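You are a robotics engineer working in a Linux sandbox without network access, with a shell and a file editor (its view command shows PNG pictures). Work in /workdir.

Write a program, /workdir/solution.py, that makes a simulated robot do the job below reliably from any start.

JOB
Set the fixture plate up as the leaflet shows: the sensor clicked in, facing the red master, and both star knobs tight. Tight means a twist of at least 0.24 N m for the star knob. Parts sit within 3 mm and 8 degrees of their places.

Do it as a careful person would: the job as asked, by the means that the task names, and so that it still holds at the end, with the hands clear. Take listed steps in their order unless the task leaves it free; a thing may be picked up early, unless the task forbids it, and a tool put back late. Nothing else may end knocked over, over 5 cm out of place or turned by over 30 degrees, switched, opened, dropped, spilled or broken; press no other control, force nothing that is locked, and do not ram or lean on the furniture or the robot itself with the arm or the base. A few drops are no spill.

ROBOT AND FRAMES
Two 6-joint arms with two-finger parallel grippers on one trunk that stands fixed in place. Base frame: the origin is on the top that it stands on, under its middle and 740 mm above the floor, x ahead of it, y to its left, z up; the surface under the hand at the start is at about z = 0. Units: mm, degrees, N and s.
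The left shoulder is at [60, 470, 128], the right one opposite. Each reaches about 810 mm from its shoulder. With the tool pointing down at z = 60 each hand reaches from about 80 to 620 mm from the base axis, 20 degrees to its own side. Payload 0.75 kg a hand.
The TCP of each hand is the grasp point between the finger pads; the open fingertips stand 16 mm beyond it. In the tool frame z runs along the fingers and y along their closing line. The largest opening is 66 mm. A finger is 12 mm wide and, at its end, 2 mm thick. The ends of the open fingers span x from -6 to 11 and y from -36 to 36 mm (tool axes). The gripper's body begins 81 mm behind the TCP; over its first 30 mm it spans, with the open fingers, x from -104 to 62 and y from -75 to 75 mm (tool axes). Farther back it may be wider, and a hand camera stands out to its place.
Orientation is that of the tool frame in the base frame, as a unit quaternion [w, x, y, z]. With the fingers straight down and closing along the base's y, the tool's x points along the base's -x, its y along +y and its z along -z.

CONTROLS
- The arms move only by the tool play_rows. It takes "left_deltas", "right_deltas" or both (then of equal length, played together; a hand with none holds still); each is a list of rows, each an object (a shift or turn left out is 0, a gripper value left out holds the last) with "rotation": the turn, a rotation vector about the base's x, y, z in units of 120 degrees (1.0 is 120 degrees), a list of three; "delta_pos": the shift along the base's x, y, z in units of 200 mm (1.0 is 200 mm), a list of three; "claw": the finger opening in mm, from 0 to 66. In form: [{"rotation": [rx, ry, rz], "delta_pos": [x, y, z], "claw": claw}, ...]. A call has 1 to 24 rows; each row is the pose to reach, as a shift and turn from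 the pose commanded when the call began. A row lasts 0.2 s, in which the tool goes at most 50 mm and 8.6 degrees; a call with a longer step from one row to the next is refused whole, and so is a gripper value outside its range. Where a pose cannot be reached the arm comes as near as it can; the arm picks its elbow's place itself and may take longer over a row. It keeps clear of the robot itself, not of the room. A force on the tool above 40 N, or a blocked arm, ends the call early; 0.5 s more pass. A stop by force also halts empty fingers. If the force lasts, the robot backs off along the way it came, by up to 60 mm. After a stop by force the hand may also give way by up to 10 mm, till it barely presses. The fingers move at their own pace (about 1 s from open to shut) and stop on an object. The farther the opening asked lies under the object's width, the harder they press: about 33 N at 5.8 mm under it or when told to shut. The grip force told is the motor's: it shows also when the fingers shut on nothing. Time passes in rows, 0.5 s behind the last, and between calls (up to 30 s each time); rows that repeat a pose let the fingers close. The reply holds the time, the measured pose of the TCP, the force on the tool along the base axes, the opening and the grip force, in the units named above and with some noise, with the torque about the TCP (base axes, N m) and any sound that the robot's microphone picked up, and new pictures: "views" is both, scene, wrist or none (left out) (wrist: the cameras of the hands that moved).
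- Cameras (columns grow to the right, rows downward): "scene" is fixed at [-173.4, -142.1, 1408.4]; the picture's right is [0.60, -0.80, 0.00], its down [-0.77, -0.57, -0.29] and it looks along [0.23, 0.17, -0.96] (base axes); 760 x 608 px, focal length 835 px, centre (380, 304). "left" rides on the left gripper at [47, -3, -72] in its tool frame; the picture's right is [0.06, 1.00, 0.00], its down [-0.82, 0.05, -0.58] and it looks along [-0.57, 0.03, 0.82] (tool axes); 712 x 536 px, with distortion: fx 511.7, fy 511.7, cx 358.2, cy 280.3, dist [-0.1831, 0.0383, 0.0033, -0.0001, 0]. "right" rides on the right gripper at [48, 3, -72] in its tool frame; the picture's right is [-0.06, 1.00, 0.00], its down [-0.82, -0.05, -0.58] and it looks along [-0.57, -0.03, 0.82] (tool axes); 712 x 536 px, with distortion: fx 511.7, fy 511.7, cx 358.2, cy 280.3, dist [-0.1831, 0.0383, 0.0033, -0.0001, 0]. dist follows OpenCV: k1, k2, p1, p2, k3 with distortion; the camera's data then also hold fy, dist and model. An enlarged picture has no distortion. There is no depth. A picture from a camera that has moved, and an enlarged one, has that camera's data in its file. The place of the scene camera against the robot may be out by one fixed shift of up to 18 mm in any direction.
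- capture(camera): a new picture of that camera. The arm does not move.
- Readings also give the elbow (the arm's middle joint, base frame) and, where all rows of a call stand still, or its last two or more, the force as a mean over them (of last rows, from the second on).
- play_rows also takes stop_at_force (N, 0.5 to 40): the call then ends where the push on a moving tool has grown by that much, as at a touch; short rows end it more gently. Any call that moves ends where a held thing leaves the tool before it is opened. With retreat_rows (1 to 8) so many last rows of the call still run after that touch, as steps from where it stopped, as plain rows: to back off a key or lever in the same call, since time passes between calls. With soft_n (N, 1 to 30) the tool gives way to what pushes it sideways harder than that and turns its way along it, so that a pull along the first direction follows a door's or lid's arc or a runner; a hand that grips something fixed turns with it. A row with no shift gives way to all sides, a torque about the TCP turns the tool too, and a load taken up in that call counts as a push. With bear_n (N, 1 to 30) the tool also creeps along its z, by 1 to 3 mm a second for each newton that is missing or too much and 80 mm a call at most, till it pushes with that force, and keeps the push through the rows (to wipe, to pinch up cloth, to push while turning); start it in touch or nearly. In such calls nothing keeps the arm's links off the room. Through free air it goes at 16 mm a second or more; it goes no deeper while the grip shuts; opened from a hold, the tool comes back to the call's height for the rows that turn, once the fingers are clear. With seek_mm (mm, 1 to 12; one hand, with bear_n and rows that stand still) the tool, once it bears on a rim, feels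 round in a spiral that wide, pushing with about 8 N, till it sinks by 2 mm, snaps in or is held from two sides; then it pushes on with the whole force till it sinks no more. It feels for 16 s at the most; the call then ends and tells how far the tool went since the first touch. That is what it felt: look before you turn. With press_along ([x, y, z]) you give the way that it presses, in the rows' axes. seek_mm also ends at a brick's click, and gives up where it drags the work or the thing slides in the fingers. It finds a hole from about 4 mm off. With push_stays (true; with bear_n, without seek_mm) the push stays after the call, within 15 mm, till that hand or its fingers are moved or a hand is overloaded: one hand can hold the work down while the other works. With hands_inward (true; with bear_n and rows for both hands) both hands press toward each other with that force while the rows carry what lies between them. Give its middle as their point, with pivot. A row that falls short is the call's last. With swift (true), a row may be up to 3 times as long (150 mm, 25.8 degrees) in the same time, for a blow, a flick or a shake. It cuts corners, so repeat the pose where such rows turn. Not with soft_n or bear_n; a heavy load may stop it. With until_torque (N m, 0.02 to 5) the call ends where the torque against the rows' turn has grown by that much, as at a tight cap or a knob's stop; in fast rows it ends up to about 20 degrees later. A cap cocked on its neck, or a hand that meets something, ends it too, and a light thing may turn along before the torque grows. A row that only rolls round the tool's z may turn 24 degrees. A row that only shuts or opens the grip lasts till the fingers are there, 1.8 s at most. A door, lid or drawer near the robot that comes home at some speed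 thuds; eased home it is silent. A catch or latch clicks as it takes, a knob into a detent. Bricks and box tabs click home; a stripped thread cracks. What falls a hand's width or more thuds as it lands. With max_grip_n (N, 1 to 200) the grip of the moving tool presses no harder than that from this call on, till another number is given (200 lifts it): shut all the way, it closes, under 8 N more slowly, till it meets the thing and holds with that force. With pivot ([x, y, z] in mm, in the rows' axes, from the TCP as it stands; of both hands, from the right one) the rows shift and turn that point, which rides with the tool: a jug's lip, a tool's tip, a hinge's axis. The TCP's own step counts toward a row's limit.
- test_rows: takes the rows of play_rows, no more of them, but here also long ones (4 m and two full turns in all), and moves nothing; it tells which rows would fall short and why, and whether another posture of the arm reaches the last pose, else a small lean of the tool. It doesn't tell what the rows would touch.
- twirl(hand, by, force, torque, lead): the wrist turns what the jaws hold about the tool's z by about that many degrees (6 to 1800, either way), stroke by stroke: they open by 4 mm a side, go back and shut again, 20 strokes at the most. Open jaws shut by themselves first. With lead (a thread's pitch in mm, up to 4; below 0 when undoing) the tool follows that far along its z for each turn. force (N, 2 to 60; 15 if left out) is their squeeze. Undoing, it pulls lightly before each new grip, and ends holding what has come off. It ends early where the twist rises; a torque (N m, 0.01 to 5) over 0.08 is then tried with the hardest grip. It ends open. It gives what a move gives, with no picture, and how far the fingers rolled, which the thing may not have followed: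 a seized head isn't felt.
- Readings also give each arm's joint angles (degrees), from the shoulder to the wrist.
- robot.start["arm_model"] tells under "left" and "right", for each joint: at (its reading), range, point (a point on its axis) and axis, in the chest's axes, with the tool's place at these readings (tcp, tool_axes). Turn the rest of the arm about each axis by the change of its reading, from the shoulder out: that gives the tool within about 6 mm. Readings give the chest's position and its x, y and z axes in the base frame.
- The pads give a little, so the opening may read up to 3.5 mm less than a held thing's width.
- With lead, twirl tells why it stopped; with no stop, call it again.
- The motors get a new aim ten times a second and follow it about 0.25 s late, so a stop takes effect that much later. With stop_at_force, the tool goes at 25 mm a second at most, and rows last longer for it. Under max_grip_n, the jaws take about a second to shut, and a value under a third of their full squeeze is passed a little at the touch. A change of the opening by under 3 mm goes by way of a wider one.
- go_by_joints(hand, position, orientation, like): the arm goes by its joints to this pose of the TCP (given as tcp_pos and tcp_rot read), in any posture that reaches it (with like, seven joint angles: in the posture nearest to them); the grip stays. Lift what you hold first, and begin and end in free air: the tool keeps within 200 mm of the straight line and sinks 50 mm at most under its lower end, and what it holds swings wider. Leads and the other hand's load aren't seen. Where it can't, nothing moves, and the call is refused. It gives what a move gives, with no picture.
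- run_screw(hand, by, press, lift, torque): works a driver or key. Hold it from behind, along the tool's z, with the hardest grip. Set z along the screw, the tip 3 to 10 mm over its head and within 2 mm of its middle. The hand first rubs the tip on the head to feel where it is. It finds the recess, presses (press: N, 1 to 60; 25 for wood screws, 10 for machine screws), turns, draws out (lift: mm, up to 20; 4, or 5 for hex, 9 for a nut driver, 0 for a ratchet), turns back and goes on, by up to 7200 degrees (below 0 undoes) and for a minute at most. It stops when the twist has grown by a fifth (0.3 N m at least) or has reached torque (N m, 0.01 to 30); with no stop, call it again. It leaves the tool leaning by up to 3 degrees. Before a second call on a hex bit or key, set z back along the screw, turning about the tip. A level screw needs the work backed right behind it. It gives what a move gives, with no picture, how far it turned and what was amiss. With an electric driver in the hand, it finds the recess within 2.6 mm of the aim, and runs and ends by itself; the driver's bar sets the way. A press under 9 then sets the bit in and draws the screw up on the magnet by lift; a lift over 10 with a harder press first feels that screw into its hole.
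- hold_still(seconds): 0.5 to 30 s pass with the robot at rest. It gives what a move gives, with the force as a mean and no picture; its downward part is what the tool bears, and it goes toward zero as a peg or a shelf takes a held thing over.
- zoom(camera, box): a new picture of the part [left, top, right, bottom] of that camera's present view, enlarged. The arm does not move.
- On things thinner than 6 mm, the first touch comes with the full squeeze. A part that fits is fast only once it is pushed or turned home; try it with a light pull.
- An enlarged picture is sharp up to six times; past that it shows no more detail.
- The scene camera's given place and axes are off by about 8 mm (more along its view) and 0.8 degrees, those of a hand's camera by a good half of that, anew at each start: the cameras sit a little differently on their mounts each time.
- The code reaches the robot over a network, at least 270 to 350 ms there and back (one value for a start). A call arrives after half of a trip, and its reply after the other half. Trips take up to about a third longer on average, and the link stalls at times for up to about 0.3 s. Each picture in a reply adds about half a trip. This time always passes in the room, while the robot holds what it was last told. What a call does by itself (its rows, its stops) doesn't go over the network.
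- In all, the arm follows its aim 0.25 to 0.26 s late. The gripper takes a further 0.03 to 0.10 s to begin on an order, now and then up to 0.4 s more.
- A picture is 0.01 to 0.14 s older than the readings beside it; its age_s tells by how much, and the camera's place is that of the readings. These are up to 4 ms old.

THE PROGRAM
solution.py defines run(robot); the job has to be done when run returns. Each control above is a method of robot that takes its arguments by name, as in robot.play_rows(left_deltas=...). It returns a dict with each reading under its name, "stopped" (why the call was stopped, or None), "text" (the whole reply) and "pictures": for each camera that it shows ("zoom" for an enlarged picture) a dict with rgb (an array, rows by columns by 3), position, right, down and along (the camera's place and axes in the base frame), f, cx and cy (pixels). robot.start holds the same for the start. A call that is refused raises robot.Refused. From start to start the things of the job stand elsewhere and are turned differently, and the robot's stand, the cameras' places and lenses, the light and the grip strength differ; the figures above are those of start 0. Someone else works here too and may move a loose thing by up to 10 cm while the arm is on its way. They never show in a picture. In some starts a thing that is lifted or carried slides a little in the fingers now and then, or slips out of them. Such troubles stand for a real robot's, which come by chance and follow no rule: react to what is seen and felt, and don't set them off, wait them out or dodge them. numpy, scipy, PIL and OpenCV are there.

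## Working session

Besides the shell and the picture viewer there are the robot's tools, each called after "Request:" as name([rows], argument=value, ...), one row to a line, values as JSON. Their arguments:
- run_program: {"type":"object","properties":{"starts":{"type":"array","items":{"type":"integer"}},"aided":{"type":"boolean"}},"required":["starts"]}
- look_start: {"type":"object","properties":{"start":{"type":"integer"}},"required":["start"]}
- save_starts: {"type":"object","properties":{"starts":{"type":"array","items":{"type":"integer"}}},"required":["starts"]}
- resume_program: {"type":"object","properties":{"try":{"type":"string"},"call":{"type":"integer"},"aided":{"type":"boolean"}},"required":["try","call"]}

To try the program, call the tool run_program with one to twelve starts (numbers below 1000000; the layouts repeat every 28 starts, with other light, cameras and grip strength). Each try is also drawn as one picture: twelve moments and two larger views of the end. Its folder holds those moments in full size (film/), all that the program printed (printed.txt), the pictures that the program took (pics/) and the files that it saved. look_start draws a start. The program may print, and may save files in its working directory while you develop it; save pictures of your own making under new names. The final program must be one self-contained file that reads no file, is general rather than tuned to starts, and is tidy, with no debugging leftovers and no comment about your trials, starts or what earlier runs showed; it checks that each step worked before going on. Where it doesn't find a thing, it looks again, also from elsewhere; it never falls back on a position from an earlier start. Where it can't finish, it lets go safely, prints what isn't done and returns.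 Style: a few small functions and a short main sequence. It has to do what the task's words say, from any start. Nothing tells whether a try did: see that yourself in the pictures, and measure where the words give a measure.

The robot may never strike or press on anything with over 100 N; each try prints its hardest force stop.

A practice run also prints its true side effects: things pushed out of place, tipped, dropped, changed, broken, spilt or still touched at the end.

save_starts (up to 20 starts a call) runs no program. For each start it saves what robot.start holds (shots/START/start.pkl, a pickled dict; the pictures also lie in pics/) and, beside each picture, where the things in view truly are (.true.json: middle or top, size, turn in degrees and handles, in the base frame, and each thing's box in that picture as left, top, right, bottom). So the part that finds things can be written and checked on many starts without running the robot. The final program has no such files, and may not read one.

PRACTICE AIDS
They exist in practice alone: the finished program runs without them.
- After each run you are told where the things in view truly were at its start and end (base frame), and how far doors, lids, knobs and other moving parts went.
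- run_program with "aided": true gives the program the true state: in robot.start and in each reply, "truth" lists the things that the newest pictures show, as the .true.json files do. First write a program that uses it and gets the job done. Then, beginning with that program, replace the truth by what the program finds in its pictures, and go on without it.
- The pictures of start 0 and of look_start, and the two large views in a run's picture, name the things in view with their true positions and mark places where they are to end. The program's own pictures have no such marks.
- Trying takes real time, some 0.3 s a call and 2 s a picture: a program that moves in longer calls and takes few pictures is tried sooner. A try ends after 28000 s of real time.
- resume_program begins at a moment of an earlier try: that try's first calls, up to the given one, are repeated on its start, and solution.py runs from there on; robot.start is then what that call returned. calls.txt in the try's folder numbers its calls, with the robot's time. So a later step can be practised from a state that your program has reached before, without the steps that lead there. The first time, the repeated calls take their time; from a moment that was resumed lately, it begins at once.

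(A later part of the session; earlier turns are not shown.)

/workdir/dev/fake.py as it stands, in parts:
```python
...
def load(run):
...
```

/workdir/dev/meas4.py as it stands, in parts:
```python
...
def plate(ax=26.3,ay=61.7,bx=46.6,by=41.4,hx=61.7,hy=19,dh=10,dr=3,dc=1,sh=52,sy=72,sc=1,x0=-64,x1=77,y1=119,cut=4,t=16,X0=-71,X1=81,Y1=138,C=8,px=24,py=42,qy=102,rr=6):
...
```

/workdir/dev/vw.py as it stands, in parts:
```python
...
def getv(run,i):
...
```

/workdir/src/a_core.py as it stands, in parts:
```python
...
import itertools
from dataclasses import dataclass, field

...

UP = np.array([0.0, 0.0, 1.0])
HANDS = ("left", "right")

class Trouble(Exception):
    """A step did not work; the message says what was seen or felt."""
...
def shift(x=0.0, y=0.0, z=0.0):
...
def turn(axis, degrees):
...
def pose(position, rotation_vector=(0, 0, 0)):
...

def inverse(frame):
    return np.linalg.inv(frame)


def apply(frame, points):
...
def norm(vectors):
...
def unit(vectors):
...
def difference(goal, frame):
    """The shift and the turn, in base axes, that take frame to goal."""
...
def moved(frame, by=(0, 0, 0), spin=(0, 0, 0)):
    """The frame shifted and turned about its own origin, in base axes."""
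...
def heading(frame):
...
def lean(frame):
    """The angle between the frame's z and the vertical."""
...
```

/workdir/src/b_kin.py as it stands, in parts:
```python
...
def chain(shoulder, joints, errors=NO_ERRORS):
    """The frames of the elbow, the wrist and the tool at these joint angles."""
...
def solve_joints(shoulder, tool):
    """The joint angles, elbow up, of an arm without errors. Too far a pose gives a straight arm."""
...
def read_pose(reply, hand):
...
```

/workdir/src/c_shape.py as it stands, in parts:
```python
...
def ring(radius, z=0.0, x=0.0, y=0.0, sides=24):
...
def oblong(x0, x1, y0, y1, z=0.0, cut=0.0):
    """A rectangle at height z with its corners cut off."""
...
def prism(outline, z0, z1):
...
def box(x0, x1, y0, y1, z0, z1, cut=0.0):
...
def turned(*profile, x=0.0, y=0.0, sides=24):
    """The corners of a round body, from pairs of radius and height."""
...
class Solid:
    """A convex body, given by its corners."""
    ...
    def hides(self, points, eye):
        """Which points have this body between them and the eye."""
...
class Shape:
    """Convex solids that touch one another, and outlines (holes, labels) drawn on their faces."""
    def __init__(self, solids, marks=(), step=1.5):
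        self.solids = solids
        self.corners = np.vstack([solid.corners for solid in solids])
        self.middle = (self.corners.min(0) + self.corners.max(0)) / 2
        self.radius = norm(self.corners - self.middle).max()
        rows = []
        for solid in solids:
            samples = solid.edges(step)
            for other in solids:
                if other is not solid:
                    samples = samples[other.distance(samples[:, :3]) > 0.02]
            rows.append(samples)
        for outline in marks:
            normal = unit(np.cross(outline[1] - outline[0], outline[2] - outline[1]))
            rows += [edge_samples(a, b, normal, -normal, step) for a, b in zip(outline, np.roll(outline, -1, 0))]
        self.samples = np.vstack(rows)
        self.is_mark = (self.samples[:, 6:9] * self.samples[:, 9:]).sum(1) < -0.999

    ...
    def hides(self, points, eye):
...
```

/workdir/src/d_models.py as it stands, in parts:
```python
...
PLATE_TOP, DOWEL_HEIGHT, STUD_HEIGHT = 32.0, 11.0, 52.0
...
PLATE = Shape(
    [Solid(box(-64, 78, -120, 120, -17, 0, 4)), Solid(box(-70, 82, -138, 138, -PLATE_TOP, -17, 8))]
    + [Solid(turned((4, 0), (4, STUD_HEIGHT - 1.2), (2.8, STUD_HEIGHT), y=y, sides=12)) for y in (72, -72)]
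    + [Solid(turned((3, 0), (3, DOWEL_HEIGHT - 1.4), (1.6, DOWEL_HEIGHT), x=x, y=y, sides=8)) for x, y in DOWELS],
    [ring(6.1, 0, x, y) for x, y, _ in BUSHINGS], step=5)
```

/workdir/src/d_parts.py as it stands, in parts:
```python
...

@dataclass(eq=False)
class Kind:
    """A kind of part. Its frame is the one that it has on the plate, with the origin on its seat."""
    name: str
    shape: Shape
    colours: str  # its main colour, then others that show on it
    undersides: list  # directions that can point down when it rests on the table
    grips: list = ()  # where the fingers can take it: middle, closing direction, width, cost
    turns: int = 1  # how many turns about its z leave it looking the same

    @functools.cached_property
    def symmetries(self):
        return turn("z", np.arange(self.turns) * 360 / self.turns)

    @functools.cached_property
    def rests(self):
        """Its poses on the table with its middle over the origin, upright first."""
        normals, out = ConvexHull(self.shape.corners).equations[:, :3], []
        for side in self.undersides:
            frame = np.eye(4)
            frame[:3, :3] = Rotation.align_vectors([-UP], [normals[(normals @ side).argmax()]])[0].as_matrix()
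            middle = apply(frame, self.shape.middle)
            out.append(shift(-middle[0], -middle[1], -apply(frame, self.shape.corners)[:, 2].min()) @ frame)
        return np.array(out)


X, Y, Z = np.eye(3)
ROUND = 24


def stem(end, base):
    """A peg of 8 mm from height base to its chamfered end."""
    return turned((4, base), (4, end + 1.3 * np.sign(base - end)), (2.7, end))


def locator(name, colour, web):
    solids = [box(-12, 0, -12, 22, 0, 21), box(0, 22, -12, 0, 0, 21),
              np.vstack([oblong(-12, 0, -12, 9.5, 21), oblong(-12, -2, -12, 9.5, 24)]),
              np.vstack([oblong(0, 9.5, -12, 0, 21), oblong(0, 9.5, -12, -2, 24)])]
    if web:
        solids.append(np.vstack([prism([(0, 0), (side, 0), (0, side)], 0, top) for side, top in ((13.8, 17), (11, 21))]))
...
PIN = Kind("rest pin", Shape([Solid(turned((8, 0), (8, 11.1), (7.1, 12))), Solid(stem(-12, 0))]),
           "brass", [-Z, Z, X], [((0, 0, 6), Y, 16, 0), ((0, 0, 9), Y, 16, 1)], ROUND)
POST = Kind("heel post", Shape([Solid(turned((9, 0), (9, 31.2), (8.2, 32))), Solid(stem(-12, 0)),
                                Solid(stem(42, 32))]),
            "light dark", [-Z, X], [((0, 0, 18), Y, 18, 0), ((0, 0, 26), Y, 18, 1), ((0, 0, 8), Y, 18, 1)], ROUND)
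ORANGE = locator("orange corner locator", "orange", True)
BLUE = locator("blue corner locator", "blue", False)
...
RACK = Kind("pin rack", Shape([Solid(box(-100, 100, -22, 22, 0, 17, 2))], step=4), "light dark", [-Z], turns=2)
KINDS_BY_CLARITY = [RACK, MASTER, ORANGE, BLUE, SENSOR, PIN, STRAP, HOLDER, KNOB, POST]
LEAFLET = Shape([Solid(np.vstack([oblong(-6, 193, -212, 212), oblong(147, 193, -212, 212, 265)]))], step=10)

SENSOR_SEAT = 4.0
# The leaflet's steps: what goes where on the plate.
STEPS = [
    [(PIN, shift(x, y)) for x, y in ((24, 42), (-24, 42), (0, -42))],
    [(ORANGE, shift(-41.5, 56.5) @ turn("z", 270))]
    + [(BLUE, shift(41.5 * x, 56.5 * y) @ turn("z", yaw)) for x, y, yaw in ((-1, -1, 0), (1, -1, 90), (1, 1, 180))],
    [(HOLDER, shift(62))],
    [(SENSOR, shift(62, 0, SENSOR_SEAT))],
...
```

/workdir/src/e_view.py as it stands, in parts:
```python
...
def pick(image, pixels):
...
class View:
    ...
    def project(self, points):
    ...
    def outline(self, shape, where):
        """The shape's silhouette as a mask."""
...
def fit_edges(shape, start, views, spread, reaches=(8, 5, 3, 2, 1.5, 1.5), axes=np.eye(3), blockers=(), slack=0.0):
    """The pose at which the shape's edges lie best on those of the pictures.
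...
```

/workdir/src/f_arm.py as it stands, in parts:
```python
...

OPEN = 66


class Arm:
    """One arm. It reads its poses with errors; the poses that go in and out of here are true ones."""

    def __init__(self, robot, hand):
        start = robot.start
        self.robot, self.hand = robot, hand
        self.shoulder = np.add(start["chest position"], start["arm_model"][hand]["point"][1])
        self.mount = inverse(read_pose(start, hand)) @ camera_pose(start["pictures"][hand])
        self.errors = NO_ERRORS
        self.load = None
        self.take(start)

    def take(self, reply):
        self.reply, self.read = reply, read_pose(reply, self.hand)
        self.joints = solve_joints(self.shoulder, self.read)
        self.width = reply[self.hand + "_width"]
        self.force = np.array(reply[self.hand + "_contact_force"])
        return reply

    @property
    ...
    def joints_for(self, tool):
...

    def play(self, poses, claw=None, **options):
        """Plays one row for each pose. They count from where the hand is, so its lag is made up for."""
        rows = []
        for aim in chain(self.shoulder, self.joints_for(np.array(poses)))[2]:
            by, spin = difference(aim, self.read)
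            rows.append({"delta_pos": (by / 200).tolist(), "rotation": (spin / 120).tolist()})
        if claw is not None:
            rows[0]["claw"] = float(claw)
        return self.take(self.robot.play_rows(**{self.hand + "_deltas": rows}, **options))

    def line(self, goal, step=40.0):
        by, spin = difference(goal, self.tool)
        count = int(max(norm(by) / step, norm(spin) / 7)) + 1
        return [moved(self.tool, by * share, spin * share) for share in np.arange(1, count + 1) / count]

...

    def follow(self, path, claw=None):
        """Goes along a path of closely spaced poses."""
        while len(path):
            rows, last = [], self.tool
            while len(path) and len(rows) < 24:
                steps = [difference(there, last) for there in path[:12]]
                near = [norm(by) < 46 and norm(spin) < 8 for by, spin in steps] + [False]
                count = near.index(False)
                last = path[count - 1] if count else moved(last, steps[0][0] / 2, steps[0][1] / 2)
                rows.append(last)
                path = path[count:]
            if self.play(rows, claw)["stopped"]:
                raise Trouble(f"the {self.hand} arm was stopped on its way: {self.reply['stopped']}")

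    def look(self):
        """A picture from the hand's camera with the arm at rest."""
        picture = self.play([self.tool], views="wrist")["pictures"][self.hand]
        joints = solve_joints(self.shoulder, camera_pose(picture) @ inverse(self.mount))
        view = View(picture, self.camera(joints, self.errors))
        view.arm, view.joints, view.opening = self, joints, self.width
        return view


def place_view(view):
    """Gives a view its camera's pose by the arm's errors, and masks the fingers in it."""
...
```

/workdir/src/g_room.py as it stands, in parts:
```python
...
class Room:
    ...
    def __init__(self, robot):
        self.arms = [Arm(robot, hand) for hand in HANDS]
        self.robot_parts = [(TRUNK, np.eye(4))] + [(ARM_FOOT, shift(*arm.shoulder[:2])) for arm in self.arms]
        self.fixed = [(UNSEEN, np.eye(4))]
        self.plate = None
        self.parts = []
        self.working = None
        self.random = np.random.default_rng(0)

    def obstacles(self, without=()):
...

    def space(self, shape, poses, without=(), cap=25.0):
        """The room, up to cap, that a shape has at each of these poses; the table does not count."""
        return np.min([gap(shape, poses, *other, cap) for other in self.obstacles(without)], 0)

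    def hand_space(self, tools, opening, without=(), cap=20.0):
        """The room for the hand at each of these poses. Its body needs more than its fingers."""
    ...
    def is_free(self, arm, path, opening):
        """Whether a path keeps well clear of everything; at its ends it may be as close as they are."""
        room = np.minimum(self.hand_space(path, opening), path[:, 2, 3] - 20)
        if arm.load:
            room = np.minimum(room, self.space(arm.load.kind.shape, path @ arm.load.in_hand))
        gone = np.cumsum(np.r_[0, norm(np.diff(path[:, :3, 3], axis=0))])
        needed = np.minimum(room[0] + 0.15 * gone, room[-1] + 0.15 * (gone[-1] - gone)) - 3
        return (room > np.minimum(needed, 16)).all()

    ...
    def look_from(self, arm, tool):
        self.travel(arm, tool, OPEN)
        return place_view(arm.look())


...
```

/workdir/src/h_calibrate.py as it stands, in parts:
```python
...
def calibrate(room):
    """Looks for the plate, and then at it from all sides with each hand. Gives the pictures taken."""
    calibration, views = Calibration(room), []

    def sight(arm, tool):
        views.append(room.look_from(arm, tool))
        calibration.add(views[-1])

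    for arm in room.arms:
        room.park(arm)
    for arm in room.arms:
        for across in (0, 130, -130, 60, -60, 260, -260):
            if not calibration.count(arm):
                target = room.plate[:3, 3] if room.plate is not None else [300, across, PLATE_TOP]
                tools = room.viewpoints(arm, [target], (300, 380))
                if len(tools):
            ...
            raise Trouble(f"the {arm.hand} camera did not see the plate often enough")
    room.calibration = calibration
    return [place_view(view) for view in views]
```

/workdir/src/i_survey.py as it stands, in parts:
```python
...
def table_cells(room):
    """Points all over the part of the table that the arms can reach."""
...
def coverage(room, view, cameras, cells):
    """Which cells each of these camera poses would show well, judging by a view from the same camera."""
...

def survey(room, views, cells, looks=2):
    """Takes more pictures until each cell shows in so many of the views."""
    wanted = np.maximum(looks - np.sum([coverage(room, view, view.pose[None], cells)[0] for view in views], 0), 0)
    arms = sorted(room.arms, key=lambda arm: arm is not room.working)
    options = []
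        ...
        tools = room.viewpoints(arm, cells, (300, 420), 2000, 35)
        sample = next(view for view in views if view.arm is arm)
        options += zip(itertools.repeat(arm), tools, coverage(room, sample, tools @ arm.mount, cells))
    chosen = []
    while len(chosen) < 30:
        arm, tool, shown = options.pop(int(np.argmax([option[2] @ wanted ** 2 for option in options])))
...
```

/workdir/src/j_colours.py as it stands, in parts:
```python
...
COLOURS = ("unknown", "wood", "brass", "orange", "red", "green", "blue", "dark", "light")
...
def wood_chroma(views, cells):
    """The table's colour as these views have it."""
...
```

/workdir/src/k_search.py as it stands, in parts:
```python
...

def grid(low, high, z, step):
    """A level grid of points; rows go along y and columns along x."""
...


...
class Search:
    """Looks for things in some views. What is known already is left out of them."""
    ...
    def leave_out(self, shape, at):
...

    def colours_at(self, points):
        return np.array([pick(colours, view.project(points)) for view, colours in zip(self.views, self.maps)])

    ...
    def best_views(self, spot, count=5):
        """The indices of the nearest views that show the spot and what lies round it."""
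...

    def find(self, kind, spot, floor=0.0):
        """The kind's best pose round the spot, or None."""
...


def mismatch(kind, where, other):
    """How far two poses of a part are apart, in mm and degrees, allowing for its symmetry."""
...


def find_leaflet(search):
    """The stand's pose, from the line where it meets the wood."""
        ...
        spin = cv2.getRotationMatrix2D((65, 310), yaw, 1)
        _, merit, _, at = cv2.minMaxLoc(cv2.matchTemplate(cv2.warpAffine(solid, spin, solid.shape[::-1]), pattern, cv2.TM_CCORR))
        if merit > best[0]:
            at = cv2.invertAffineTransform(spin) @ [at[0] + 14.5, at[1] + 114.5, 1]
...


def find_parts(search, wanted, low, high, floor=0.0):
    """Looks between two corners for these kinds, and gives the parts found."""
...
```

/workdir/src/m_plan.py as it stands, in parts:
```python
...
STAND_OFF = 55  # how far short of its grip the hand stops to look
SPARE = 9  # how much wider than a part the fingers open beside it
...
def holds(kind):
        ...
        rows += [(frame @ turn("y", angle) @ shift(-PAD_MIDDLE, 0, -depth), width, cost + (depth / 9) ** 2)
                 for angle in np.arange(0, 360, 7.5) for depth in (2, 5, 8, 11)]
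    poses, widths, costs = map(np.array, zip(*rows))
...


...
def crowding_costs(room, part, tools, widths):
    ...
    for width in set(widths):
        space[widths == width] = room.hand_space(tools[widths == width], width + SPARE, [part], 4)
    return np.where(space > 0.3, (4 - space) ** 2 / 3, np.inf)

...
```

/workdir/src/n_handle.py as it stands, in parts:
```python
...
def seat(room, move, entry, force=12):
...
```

View /workdir/tmp/m.png

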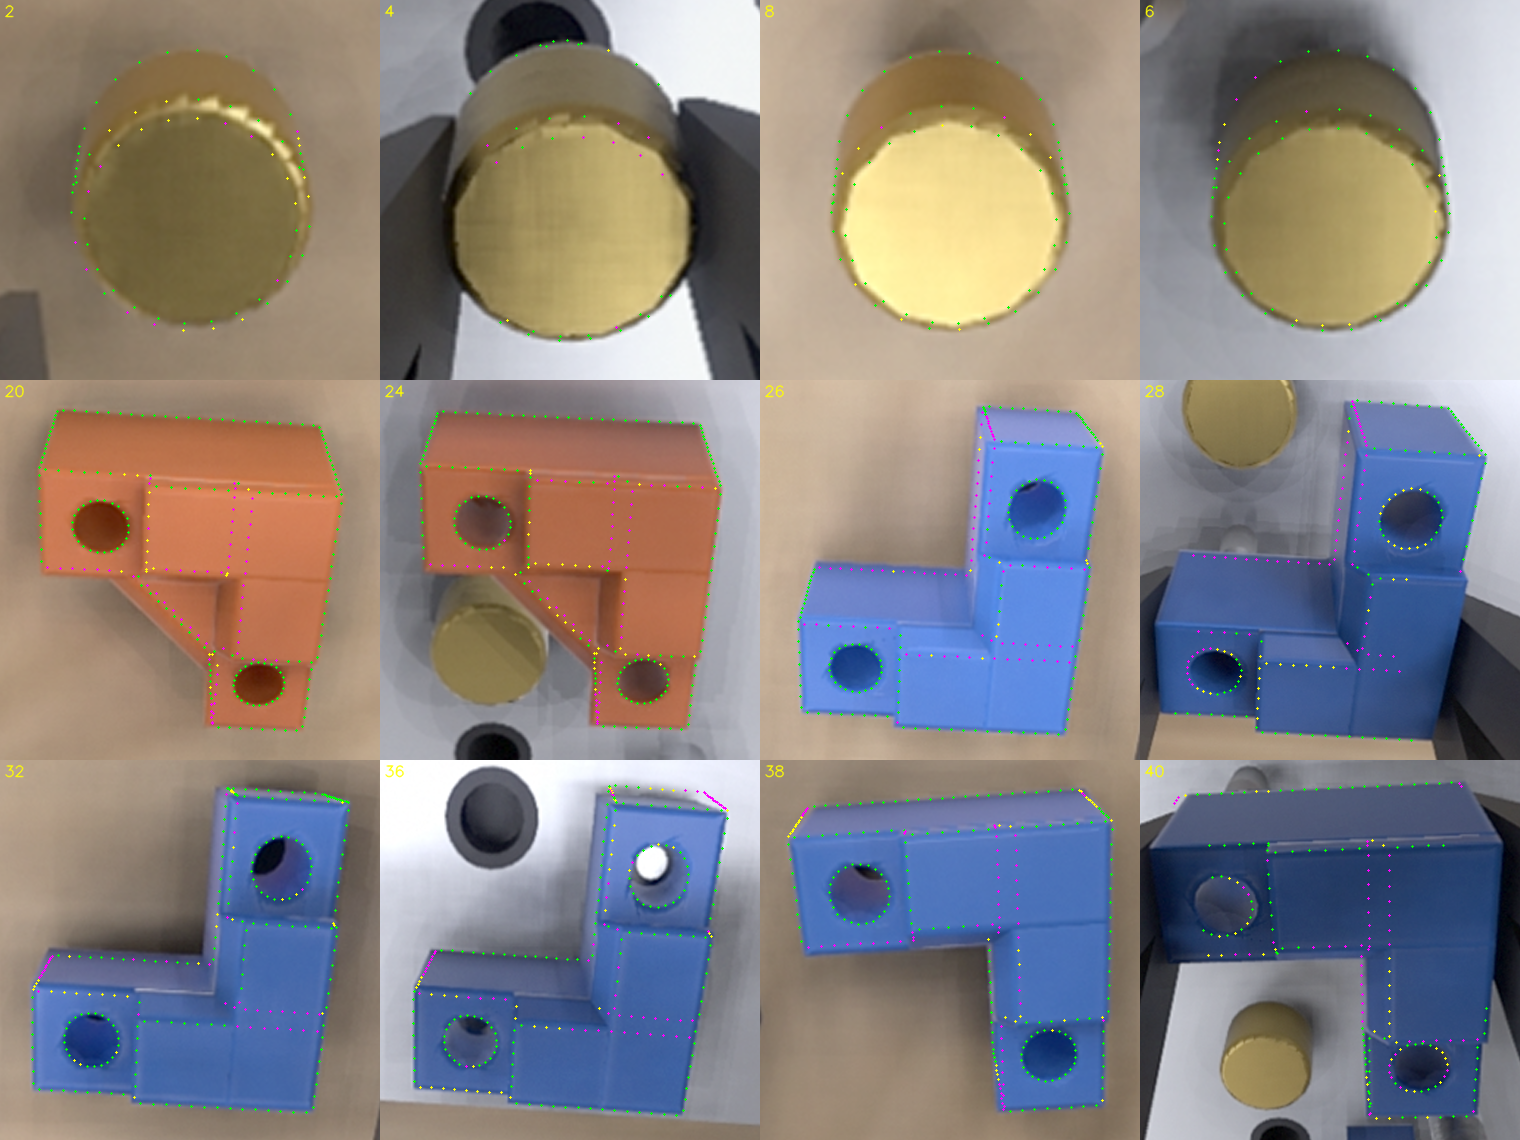

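```bash
cd /workdir; export OMP_NUM_THREADS=1 OPENBLAS_NUM_THREADS=1; cat > dev/tune.py <<'E'
exec(open('/workdir/dev/vw.py').read().split("if __name__")[0])
def views_of(kind,runs):
    out=[]
    for run in runs:
        d=glob.glob(f'/workdir/runs/{run}*')[0]
        for f in sorted(glob.glob(d+'/v*.pkl')):
            it=pickle.load(open(f,'rb'))['items']
            if it and it[0][0]==kind.name:v,it=getv(run,int(f[-7:-4]));out.append([v,it[0][1]])
    return out
def tune(make,p,data,steps=(.5,.25),fixed=()):
    def ev(p):
        sh=make(**p);F=[fit_edges(sh,T,[v],[1,1,1,1,1,1],(4,3,2,2)) for v,T in data];return np.mean([f.score for f in F]),F
    best,F=ev(p);print('start',best,len(data))
    for st in steps:
        for k in p:
            if k in fixed:continue
            for sg in(1,-1):
                ok=False
                while 1:
                    q=dict(p);q[k]+=sg*st
                    try:s,F=ev(q)
                    except Exception:break
                    if s>best+.001:
                        best,p,ok=s,q,True
                        for d,f in zip(data,F):d[1]=f.pose
                    else:break
                if ok:break
        print(round(best,3),{k:round(v,2) for k,v in p.items()},flush=True)
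    return p
E
cat > tmp/a.py <<'E'
exec(open('/workdir/dev/tune.py').read())
def loc(i,o,L,h,H,r,c,hr,hx,hy,w0=0,w1=0,wz=0,wt=0):
    solids=[box(-o,i,-o,L,0,h),box(i,L,-o,i,0,h),np.vstack([oblong(-o,i,-o,r,h),oblong(-o,-c,-o,r,H)]),np.vstack([oblong(-c,r,-o,i,h),oblong(-c,r,-o,-c,H)])]
    if w0:solids.append(np.vstack([prism([(0,0),(s,0),(0,s)],0,t) for s,t in((w0,wz),(w1,wt))]))
    return Shape([Solid(x) for x in solids],[ring(hr,z,x,y)[::way] for x,y in((hx,hy),(hy,hx)) for z,way in((h,1),(0,-1))])
p=dict(i=.5,o=12,L=22,h=21,H=24,r=9.5,c=2,hr=3.3,hx=15,hy=-5.5)
if sys.argv[1]=='a':
    tune(loc,p,views_of(BLUE,['017']),(.5,.25,.12))
else:
    tune(loc,dict(p,w0=14.5,w1=11.5,wz=17,wt=21),views_of(ORANGE,['017']),(1,.5,.25),fixed=list(p))
    tune(lambda r,h,c,d:Shape([Solid(turned((r,0),(r,h-d),(r-c,h))),Solid(stem(-12,0))],step=1),dict(r=8,h=12,c=.9,d=.9),views_of(PIN,['017']),(.2,.1),fixed=['r'])
    tune(lambda r,h,c,d,t:Shape([Solid(turned((r,0),(r,h-d),(r-c,h))),Solid(stem(-12,0)),Solid(stem(t,h))]),dict(r=9,h=32,c=.8,d=.8,t=42),views_of(POST,['018']),(.4,.2),fixed=['r'])
E
(python3 tmp/a.py a > tmp/p1.txt 2>&1 & python3 tmp/a.py b > tmp/p2.txt 2>&1; wait); cat tmp/p1.txt tmp/p2.txt
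```

```text
start 0.6493265247335455 15
0.747 {'i': 1.0, 'o': 12, 'L': 22, 'h': 21, 'H': 24, 'r': 9.5, 'c': 1.5, 'hr': 3.3, 'hx': 15, 'hy': -5.5}
0.747 {'i': 1.0, 'o': 12, 'L': 22, 'h': 21, 'H': 24, 'r': 9.5, 'c': 1.5, 'hr': 3.3, 'hx': 15, 'hy': -5.5}
0.754 {'i': 1.0, 'o': 12, 'L': 22, 'h': 20.88, 'H': 23.88, 'r': 9.5, 'c': 1.5, 'hr': 3.18, 'hx': 15, 'hy': -5.5}
start 0.674279566382294 5
0.692 {'i': 0.5, 'o': 12, 'L': 22, 'h': 21, 'H': 24, 'r': 9.5, 'c': 2, 'hr': 3.3, 'hx': 15, 'hy': -5.5, 'w0': 13.5, 'w1': 12.5, 'wz': 17, 'wt': 20}
0.692 {'i': 0.5, 'o': 12, 'L': 22, 'h': 21, 'H': 24, 'r': 9.5, 'c': 2, 'hr': 3.3, 'hx': 15, 'hy': -5.5, 'w0': 13.5, 'w1': 12.5, 'wz': 17, 'wt': 20}
0.692 {'i': 0.5, 'o': 12, 'L': 22, 'h': 21, 'H': 24, 'r': 9.5, 'c': 2, 'hr': 3.3, 'hx': 15, 'hy': -5.5, 'w0': 13.5, 'w1': 12.5, 'wz': 17, 'wt': 20}
start 0.6127092334394175 15
0.677 {'r': 8, 'h': 12.6, 'c': 0.5, 'd': 1.3}
0.69 {'r': 8, 'h': 12.7, 'c': 0.6, 'd': 1.4}
start 0.6224176096924275 10
0.703 {'r': 9, 'h': 31.2, 'c': 1.6, 'd': 0.8, 't': 42}
0.709 {'r': 9, 'h': 31.4, 'c': 1.6, 'd': 0.8, 't': 42}
```

```bash
cd /workdir; export OMP_NUM_THREADS=1 OPENBLAS_NUM_THREADS=1; cp -r src tmp/src_v1; python3 - <<'E'
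import re
p='src/d_parts.py';s=open(p).read()
a=s.index('@dataclass');b=s.index('KINDS_BY_CLARITY')
s=s[:a]+'''@dataclass(eq=False)
class Kind:
    """A kind of part. Its frame is the one that it has on the plate, with the origin on its seat."""
    name: str
    shape: Shape
    colours: str  # its main colour, then others that show on it
    undersides: list  # directions that can point down when it rests on the table
    grips: list = ()  # where the fingers can take it: middle, closing direction, width, cost
    entry: float = 12  # how far over its seat it begins to go in
    turns: int = 1  # how many turns about its z leave it looking the same
    twin: np.ndarray = None  # a turn that leaves it looking nearly the same
    plain: list = ()  # points of its main colour, where its twin has another

    @functools.cached_property
    def symmetries(self):
        return turn("z", np.arange(self.turns) * 360 / self.turns)

    @functools.cached_property
    def rests(self):
        """Its poses on the table with its middle over the origin, upright first."""
        normals, out = ConvexHull(self.shape.corners).equations[:, :3], []
        for side in self.undersides:
            face = normals[(normals @ side).argmax()]
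            frame = turn_onto(side if self.turns == ROUND else face, -UP)
            middle = apply(frame, self.shape.middle)
            out.append(shift(-middle[0], -middle[1], -apply(frame, self.shape.corners)[:, 2].min()) @ frame)
        return np.array(out)

    def settled(self, where):
        """The pose made exact, if the part rests on the table in it."""
        if self.turns == ROUND and 10 < lean(where) < 170:
            where = where @ turn("z", np.degrees(np.arctan2(-where[2, 1], -where[2, 0])))
        for same, rest in itertools.product(where @ self.symmetries, self.rests):
            middle, height = apply(same, self.shape.middle), apply(rest, self.shape.middle)[2]
            if same[2, :3] @ rest[2, :3] > np.cos(np.radians(6)) and abs(middle[2] - height) < 3.5:
                return shift(*middle[:2]) @ turn("z", heading(same @ inverse(rest))) @ rest
        return where


ROUND = 24


def stem(end, base):
    """A peg of 8 mm from height base to its chamfered end."""
    return turned((4, base), (4, end + 1.3 * np.sign(base - end)), (2.7, end))


def locator(name, colour, web):
    solids = [box(-12, 1, -12, 22, 0, 21), box(1, 22, -12, 1, 0, 21),
              np.vstack([oblong(-12, 1, -12, 9.5, 21), oblong(-12, -1.5, -12, 9.5, 24)]),
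              np.vstack([oblong(-1.5, 9.5, -12, 1, 21), oblong(-1.5, 9.5, -12, -1.5, 24)])]
    grips = [((5, -5.5, 11), X, 34, 0), ((-5.5, 5, 11), Y, 34, 0), ((-4, -4, 12), Z, 24, 1)]
    if web:
        solids.append(np.vstack([prism([(1, 1), (side, 1), (1, side)], 0, top) for side, top in ((13, 17), (11, 20))]))
    else:
        grips += [((-5.5, 13, 12), X, 13, 4), ((13, -5.5, 12), Y, 13, 4)]
    holes = [ring(3.2, z, x, y)[::way] for x, y in ((15, -5.5), (-5.5, 15)) for z, way in ((21, 1), (0, -1))]
    return Kind(name, Shape([Solid(corners) for corners in solids], holes), colour, [-Z, Z, -X, -Y, X + Y], grips,
                entry=11, twin=pose((0, 0, 24), 180 * unit(X + Y)))


PIN = Kind("rest pin", Shape([Solid(turned((8, 0), (8, 11), (7.3, 12))), Solid(stem(-12, 0))]),
           "brass", [-Z, Z, X], [((0, 0, 6), Y, 16, 0), ((0, 0, 9), Y, 16, 1), ((0, 0, -6), Y, 8, 1)], turns=ROUND)
POST = Kind("heel post",
            Shape([Solid(turned((9, 0), (9, 31), (7.6, 32))), Solid(stem(-12, 0)), Solid(stem(42, 32))]),
            "light dark", [-Z, X], [((0, 0, 18), Y, 18, 0), ((0, 0, 26), Y, 18, 1), ((0, 0, 10), Y, 18, 1)],
            turns=ROUND, twin=shift(z=32) @ turn("y", 180))
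ORANGE = locator("orange corner locator", "orange", web=True)
BLUE = locator("blue corner locator", "blue", web=False)
HOLDER = Kind("sensor holder",
              Shape([Solid(box(-12, 12, -25, 25, 0, 16, 2)), Solid(box(8.5, 11.5, -14, 14, 16, 27.3))],
                    [ring(3.3, z, 0, y)[::way] for y in (19, -19) for z, way in ((16, 1), (0, -1))]
                    + [oblong(-6.9, 6.9, -12.4, 12.4, 16)]),
              "dark light", [-Z, X, -X, Y, -Y, Z - X / 2], [((0, 0, 9), X, 24, 0), ((0, 0, 9), Y, 50, 0.5)],
              entry=11, twin=turn("z", 180))
SENSOR = Kind("sensor",
              Shape([Solid(box(-6.5, 6.5, -12, 12, 0, 33.2, 1)), Solid(turned((4, 33.2), (4, 40.6), (3.4, 41.2))),
                     Solid(box(-2, 2, -10, -6, 33.2, 34.4))],
                    [np.array([(-6.5, 8, 13), (-6.5, -8, 13), (-6.5, -8, 25), (-6.5, 8, 25)])]),
              "green light dark red orange", [-Z, X, -X, Y, -Y],
              [((0, 0, 26), Y, 24, 0), ((0, 0, 18), Y, 24, 0), ((0, 0, 28), X, 13, 1), ((3, 0, 27), Y, 24, 1),
               ((-3, 0, 27), Y, 24, 1)],
              twin=turn("z", 180), plain=[(0, 8, 33.6), (6.7, 3, 19), (6.7, -3, 19)])
MASTER = Kind("master",
              Shape([Solid(prism([(-40, 40), (-40, -51), (-36, -55), (36, -55), (40, -51), (40, 51), (36, 55),
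                                  (-25, 55)], 0, 19.6)),
                     Solid(turned((8, 19.6), (8, 32))), Solid(turned((14, 32), (14, 50), (12, 52)))],
                    [oblong(-34, -22.5, -23, 23, 19.6)], step=3),
              "red orange dark light", [-Z],
              [((0, 0, 42), turn("z", angle)[:3, 0], 28, 0) for angle in range(0, 180, 15)], twin=turn("z", 180))
STRAP = Kind("clamp strap",
             Shape([Solid(prism([(-40, -9), (-38, -11), (16, -11), (36, -6), (36, 6), (16, 11), (-38, 11), (-40, 9)],
                                0, 11.9))],
                   [ring(4.6, z, x)[::way] for x in (0, -30) for z, way in ((11.9, 1), (0, -1))]),
             "dark light", [-Z, Y],
             [((-8, 0, 8), Y, 22, 0), ((-25, 0, 8), Y, 22, 1), ((8, 0, 8), Y, 22, 1), ((-15, 0, 6), Z, 12, 1)], entry=20)
KNOB = Kind("star knob",
            Shape([Solid(turned((8.5, 0), (8.5, 13))), Solid(turned((13, 13), (13, 24), (12, 25)))]
                  + [Solid(turned((5, 13), (5, 24), (4, 25), x=x, y=y, sides=12)) for x, y, _ in ring(11, sides=6)],
                  [ring(7, 25.3)]),
            "dark red light", [-Z, Z, Y], [((0, 0, 19), Y, 29, 0), ((0, 0, 6), Y, 17, 2)], entry=8, turns=6)
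RACK = Kind("pin rack", Shape([Solid(box(-100, 100, -22, 22, 0, 17, 2))], step=4), "light dark", [-Z], turns=2)
'''+s[b:]
s=s.replace('SENSOR_SEAT = 4.0\n','').replace('SENSOR_SEAT','5')
open(p,'w').write(s)
p='src/a_core.py';s=open(p).read()
s=s.replace('UP = np.array([0.0, 0.0, 1.0])\n','X, Y, Z = np.eye(3)\nUP = Z\n').replace('from dataclasses import dataclass, field','from dataclasses import dataclass')
s=s.replace('''def inverse(frame):''','''def turn_onto(direction, goal):
    return pose((0, 0, 0), Rotation.align_vectors([goal], [direction])[0].as_rotvec(degrees=True))


def inverse(frame):''')
open(p,'w').write(s)
p='src/c_shape.py';s=open(p).read()
s=s.replace("        self.solids = solids\n","        self.solids, self.marks = solids, marks\n")
open(p,'w').write(s)
E
cat > tmp/a.py <<'E'
exec(open('/workdir/dev/tune.py').read())
for kind,runs in ((ORANGE,['017']),(BLUE,['017']),(PIN,['017']),(POST,['018']),(SENSOR,['018']),(HOLDER,['018']),(MASTER,['018']),(STRAP,['018'])):
    out=[];fal=[]
    for v,T in views_of(kind,runs):
        f=lambda T:fit_edges(kind.shape,T,[v],[3,3,1,1,1,4],(20,12,8,5,3,2,2)).score
        out.append(f"{f(T):.2f}"+(f"/{f(T@kind.twin):.2f}" if kind.twin is not None else ''))
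        fal.append(max(f(moved(T,np.r_[d,0],(0,0,a))) for d,a in (((9,5),0),((-8,7),30),((3,-12),60),((0,25),0))))
    print(kind.name,' '.join(out),'| false',np.round(sorted(fal)[::-1][:6],2))
E
python3 tmp/a.py
```

```text
orange corner locator 0.77/0.59 0.79/0.64 0.66/0.59 0.67/0.56 0.76/0.53 | false [0.23 0.21 0.21 0.21 0.13]
blue corner locator 0.77/0.62 0.80/0.64 0.72/0.62 0.70/0.59 0.80/0.59 0.76/0.60 0.80/0.58 0.69/0.52 0.68/0.53 0.68/0.46 0.80/0.58 0.83/0.60 0.73/0.69 0.67/0.44 0.83/0.62 | false [0.26 0.23 0.22 0.18 0.17 0.16]
rest pin 0.61 0.58 0.53 0.53 0.65 0.64 0.67 0.60 0.62 0.68 0.59 0.68 0.64 0.66 0.64 | false [0.18 0.15 0.15 0.14 0.14 0.14]
heel post 0.87/0.84 0.84/0.80 0.64/0.60 0.62/0.59 0.71/0.69 0.64/0.64 0.62/0.62 0.65/0.64 0.60/0.53 0.69/0.73 | false [0.21 0.2  0.2  0.2  0.17 0.17]
sensor 0.75/0.67 0.80/0.61 0.70/0.50 0.70/0.49 0.63/0.58 | false [0.37 0.29 0.26 0.22 0.14]
sensor holder 0.80/0.68 0.79/0.67 0.84/0.74 0.77/0.70 0.72/0.58 | false [0.23 0.23 0.23 0.17 0.14]
master 0.86/0.71 0.82/0.70 0.66/0.68 0.66/0.69 0.20/0.14 | false [0.33 0.28 0.23 0.22 0.14]
clamp strap 0.80 0.80 0.76 0.78 0.77 0.80 0.80 0.71 | false [0.46 0.27 0.26 0.25 0.2  0.16]
```

```bash
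cd /workdir; export OMP_NUM_THREADS=1 OPENBLAS_NUM_THREADS=1; python3 - <<'E'
p='src/f_arm.py';s=open(p).read()
s=s.replace('''OPEN = 66

''','''OPEN = 66


@dataclass(eq=False)
class Part:
    kind: Kind
    pose: np.ndarray = None  # None while it is carried, or while its place is not known
    seat: np.ndarray = None  # its place on the plate, once it is in it

    @property
    def middle(self):
        return apply(self.pose, self.kind.shape.middle)


@dataclass
class Load:
    """A part in a hand: its pose in the tool's frame, and the fingers' opening when they took it."""
    part: Part
    in_hand: np.ndarray
    width: float

''',1)
s=s.replace('''        self.load = None
        self.take(start)
''','''        self.load = self.wood = self.open_view = None
        self.note(start)
''')
s=s.replace('''    def take(self, reply):
        self.reply, self.read = reply, read_pose(reply, self.hand)
        self.joints = solve_joints(self.shoulder, self.read)
        self.width = reply[self.hand + "_width"]
        self.force = np.array(reply[self.hand + "_contact_force"])
        return reply
''','''    def note(self, reply):
        self.read, self.width = read_pose(reply, self.hand), reply[self.hand + "_width"]
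        self.joints = solve_joints(self.shoulder, self.read)

    def call(self, control, **arguments):
        """Runs one of the robot's controls, and checks that the hand still has what it carries."""
        try:
            reply = getattr(self.robot, control)(**arguments)
        except self.robot.Refused as refusal:
            raise Trouble(f"{control} was refused: {refusal}") from None
        self.note(reply)
        if self.load and self.width < self.load.width - 4.5:
            name, self.load = self.load.part.kind.name, None
            raise Trouble(f"the {name} has left the {self.hand} hand")
        return reply
''')
a=s.index('    def play(');b=s.index('    def line(')
s=s[:a]+'''    def readings_at(self, tools):
        return chain(self.shoulder, self.joints_for(np.array(tools)))[2]

    def play_readings(self, readings, claw=None, **options):
        """Plays one row for each reading. They count from where the hand is, so its lag is made up for."""
        rows = [{"delta_pos": (by / 200).tolist(), "rotation": (spin / 120).tolist()}
                for by, spin in (difference(aim, self.read) for aim in readings)]
        if claw is not None:
            rows[0]["claw"] = float(claw)
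        reply = self.call("play_rows", **{self.hand + "_deltas": rows}, **options)
        if reply["stopped"] and not options.keys() & {"bear_n", "until_torque"}:
            raise Trouble(f"the {self.hand} arm was stopped: {reply['stopped']}")
        return reply

    def play(self, tools, claw=None, **options):
        return self.play_readings(self.readings_at(tools), claw, **options)

    def stay(self, rows, claw=None, **options):
        return self.play_readings([self.read] * rows, claw, **options)

'''+s[b:]
a=s.index('    def follow(');b=s.index('    def look(')
s=s[:a]+'''    def follow(self, path, claw=None):
        """Goes along a path of closely spaced poses."""
        path = self.readings_at(path)
        for _ in range(12):
            rows, last = [], self.read
            while len(path) and len(rows) < 24:
                steps = [difference(there, last) for there in path[:12]]
                lengths = [max(norm(by) / 47, norm(spin) / 8.2) for by, spin in steps]
                count = [length > 1 for length in lengths + [2]].index(True)
                last = path[count - 1] if count else moved(last, *np.array(steps[0]) / lengths[0])
                rows.append(last)
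                path = path[count:]
            self.play_readings(rows, claw)
            if not len(path):
                return
        raise Trouble(f"the {self.hand} arm does not get along its way")

'''+s[b:]
s=s.replace('picture = self.play([self.tool], views="wrist")','picture = self.stay(1, views="wrist")').replace('''        view.arm, view.joints, view.opening = self, joints, self.width
        return view''','''        view.arm, view.joints, view.opening = self, joints, self.width
        return place_view(view)''')
open(p,'w').write(s)

p='src/g_room.py';s=open(p).read()
s=s.replace('''        self.parts = []
''','''        self.parts = [Part(kind) for step in STEPS for kind, _ in step] + [Part(RACK)]
''')
s=s.replace('''    def space(self''','''    def near(self, where, without=()):
        """What stands round a pose, and may hide a part of what is there."""
        return [(shape, at) for shape, at in self.obstacles(without)
                if norm(apply(at, shape.middle) - where[:3, 3]) < shape.radius + 100]

    def missing(self):
        carried = [arm.load.part for arm in self.arms if arm.load]
        return [part for part in self.parts if part.pose is None and part not in carried]

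    def space(self''',1)
s=s.replace('''            room = np.minimum(room, self.space(arm.load.kind.shape, path @ arm.load.in_hand))
''','''            shape, poses = arm.load.part.kind.shape, path @ arm.load.in_hand
            room = np.min([room, self.space(shape, poses), apply(poses, shape.corners)[..., 2].min(1)], 0)
''')
s=s.replace('''        return place_view(arm.look())
''','''        arm.open_view = arm.look()
        return arm.open_view
''')
open(p,'w').write(s)

p='src/h_calibrate.py';s=open(p).read()
s=s.replace("    room.calibration = calibration\n","")
open(p,'w').write(s)

p='src/i_survey.py';s=open(p).read()
s=s.replace('''    wanted = np.maximum(looks - np.sum([coverage(room, view, view.pose[None], cells)[0] for view in views], 0), 0)
''','''    shown = sum(coverage(room, view, view.pose[None], cells)[0] for view in views)
    wanted = np.maximum(np.full(len(cells), looks) - shown, 0)
''')
s=s.replace('''        sample = next(view for view in views if view.arm is arm)
        options += zip(itertools.repeat(arm), tools, coverage(room, sample, tools @ arm.mount, cells))
''','''        options += zip(itertools.repeat(arm), tools, coverage(room, arm.open_view, tools @ arm.mount, cells))
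''').replace("while len(chosen) < 30:","while options and len(chosen) < 30:").replace("def survey(room, views, cells, looks=2):","def survey(room, views, cells, looks):")
open(p,'w').write(s)

p='src/k_search.py';s=open(p).read()
a=s.index('@dataclass');b=s.index('def grid')
s=s[:a]+s[b:]
s=s.replace('''    def colours_at(''','''    def see_through_plate(self, plate):
        """Counts the plate's top as background, like the table, and leaves out its base."""
        for view, colours in zip(self.views, self.maps):
            top = view.outline(PLATE_FACE, plate) > 0
            colours[top & (colours == COLOURS.index("light"))] = COLOURS.index("wood")
            colours[~top & (view.outline(PLATE, plate) > 0) & (colours >= COLOURS.index("blue"))] = 0

    def colours_at(''')
a=s.index('    def find(');b=s.index('def mismatch')
s=s[:a]+'''    def find(self, kind, spot, floor):
        """The kind's best fit round the spot, or None."""
        chosen = self.best_views(spot)
        guesses = self.guesses(kind, spot, chosen[:3], floor) if chosen else []
        views, starts = [self.views[i] for i in chosen], []
        near = [(shape, at) for shape, at in self.known if norm(apply(at, shape.middle) - spot) < shape.radius + 120]
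        for merit, where in guesses:
            if merit > max(30, 0.7 * guesses[0][0]) and all(mismatch(kind, where, other)[1] > 35 for other in starts):
                starts.append(where)

        def best_fit(poses, spread):
            return max((fit_edges(kind.shape, where, views, spread, (8, 6, 4, 3, 2, 1.5), blockers=near, slack=0.5)
                        for where in poses), key=lambda fit: likeness(kind, fit, views))

        if starts:
            resting = best_fit(starts[:6], [3, 3, 1.5, 1, 1, 10])
            resting = best_fit([resting.pose, *look_alikes(kind, resting.pose)], [3, 3, 0.5, 0.5, 0.5, 10])
            leaning = best_fit([moved(resting.pose, 3 * UP, spin) for spin in (0 * X, *ring(14, sides=4))],
                               [4, 4, 4, 12, 12, 10])
            return leaning if leaning.score > resting.score + 0.06 else resting


def look_alikes(kind, where):
    """Poses that a first fit may have been taken in by: the twin, and for a long thing, shifts along it."""
    slides = [shift(way * kind.shape.radius / 8) for way in (1, -1) if kind in (RACK, STRAP)]
    return [where @ change for change in slides + [kind.twin] if change is not None]


def likeness(kind, fit, views):
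    """A fit's score, with a little more for standing upright and for the right colour at the kind's plain points."""
    votes = []
    for view in views if kind.plain else ():
        points = np.array(kind.plain, float)
        points = points[~kind.shape.hides(points, apply(inverse(fit.pose), view.pose[:3, 3]))]
        colours = pick(view.colours, view.project(apply(fit.pose, points)))
        votes += [1 if colour == COLOURS.index(kind.colours.split()[0]) else -1 for colour in colours if colour]
    return fit.score + 0.04 * (lean(fit.pose) < 20) + 0.15 * sum(votes) / (len(votes) + 1)


'''+s[b:]
s=s.replace('''        _, merit, _, at = cv2.minMaxLoc(cv2.matchTemplate(cv2.warpAffine(solid, spin, solid.shape[::-1]), pattern, cv2.TM_CCORR))
''','''        match = cv2.matchTemplate(cv2.warpAffine(solid, spin, solid.shape[::-1]), pattern, cv2.TM_CCORR)
        _, merit, _, at = cv2.minMaxLoc(match)
''')
a=s.index('def find_parts')
s=s[:a]+'''def find_parts(room, search, low, high, floor):
    """Looks between two corners for the parts whose place is not known."""
    for kind in KINDS_BY_CLARITY:
        heights = floor + np.array([8, 20, 44] if kind is POST else [8, 20])
        spots = itertools.islice(search.spots(kind.colours.split()[0], low, high, heights), 25)
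        for part in [part for part in room.missing() if part.kind is kind]:
            for fit in filter(None, (search.find(kind, spot, floor) for spot in spots)):
                middle = apply(fit.pose, kind.shape.middle)
                if fit.score > 0.45 and all(other.pose is None or norm(other.middle - middle) > 12
                                            for other in room.parts):
                    part.pose = kind.settled(fit.pose)
                    search.leave_out(kind.shape, part.pose)
                    break


def identify(room, views, cells):
    """Looks in the views for the missing parts: on the table, and then on the plate."""
    find_parts(room, Search(views, room.obstacles()), cells.min(0)[:2] - 30, cells.max(0)[:2] + 30, 0)
    if room.missing():
        search = Search(views, [(shape, at) for shape, at in room.obstacles() if shape is not PLATE])
        search.see_through_plate(room.plate)
        corners = apply(room.plate, PLATE.corners)[:, :2]
        for floor in (PLATE_TOP, PLATE_TOP + 12, PLATE_TOP + 32):
            find_parts(room, search, corners.min(0), corners.max(0), floor)


def find_missing(room, near=None):
    """Looks for the missing parts from new viewpoints: round a place first, then all over the table."""
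    table, views = table_cells(room), []
    for reach, looks in ((130, 2), (130, 4), (np.inf, 2), (np.inf, 4))[2 if near is None else 0:]:
        if room.missing():
            cells = table if reach == np.inf else table[norm(table[:, :2] - near[:2]) < reach]
            views += survey(room, views, cells, looks) if len(cells) else []
            if views:
                identify(room, views, cells)


def get_bearings(room):
    """Calibrates the arms on the plate, and finds the leaflet and all parts."""
    views, cells = calibrate(room), table_cells(room)
    views += survey(room, views, cells, 2)
    for arm in room.arms:
        arm.wood = wood_chroma([view for view in views if view.arm is arm], cells)
    leaflet = find_leaflet(Search(views, room.robot_parts + [(PLATE, room.plate)]))
    room.fixed = [(PLATE, room.plate)] + ([] if leaflet is None else [(LEAFLET, leaflet)])
    identify(room, views, cells)
    if room.missing():
        identify(room, views + survey(room, views, cells, 4), cells)
'''
open(p,'w').write(s)

p='src/d_models.py';s=open(p).read()
s+='PLATE_FACE = Shape(PLATE.solids[:1], step=50)\n'
open(p,'w').write(s)

p='src/m_plan.py';s=open(p).read()
s=s.replace("for depth in (2, 5, 8, 11)]","for depth in (2, 5, 8, 11, 13)]")
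s=s.replace('''        space[widths == width] = room.hand_space(tools[widths == width], width + SPARE, [part], 4)
''','''        own = tools[widths == width]
        space[widths == width] = np.minimum(room.hand_space(own, width + SPARE, [part], 4),
                                            room.hand_space(own @ shift(z=-STAND_OFF), width + SPARE, [part], 4))
''')
open(p,'w').write(s)
E
cat > dev/fake.py.new <<'E'
E
rm dev/fake.py.new; cat dev/fake.py
```

```text
exec(open('/workdir/dev/lib.py').read())
class Fake:
    def __init__(s,start): s.start=start
def load(run):
    D=pickle.load(open(f'/workdir/runs/{run}/views.pkl','rb'));room=Room(Fake(D['start']));room.plate=D['plate']
    for a,e in zip(room.arms,D['errors']):a.errors=e
    V=[]
    for d in D['views']:
        v=View(dict(rgb=cv2.imdecode(d['jpg'],1),f=d['f'],cx=d['centre'][0]+.5,cy=d['centre'][1]+.5),None);v.border=cv2.imdecode(d['border'],0)
        v.arm=room.arms[HANDS.index(d['hand'])];v.joints=d['joints'];v.opening=d['opening'];V.append(place_view(v))
    return room,V
```

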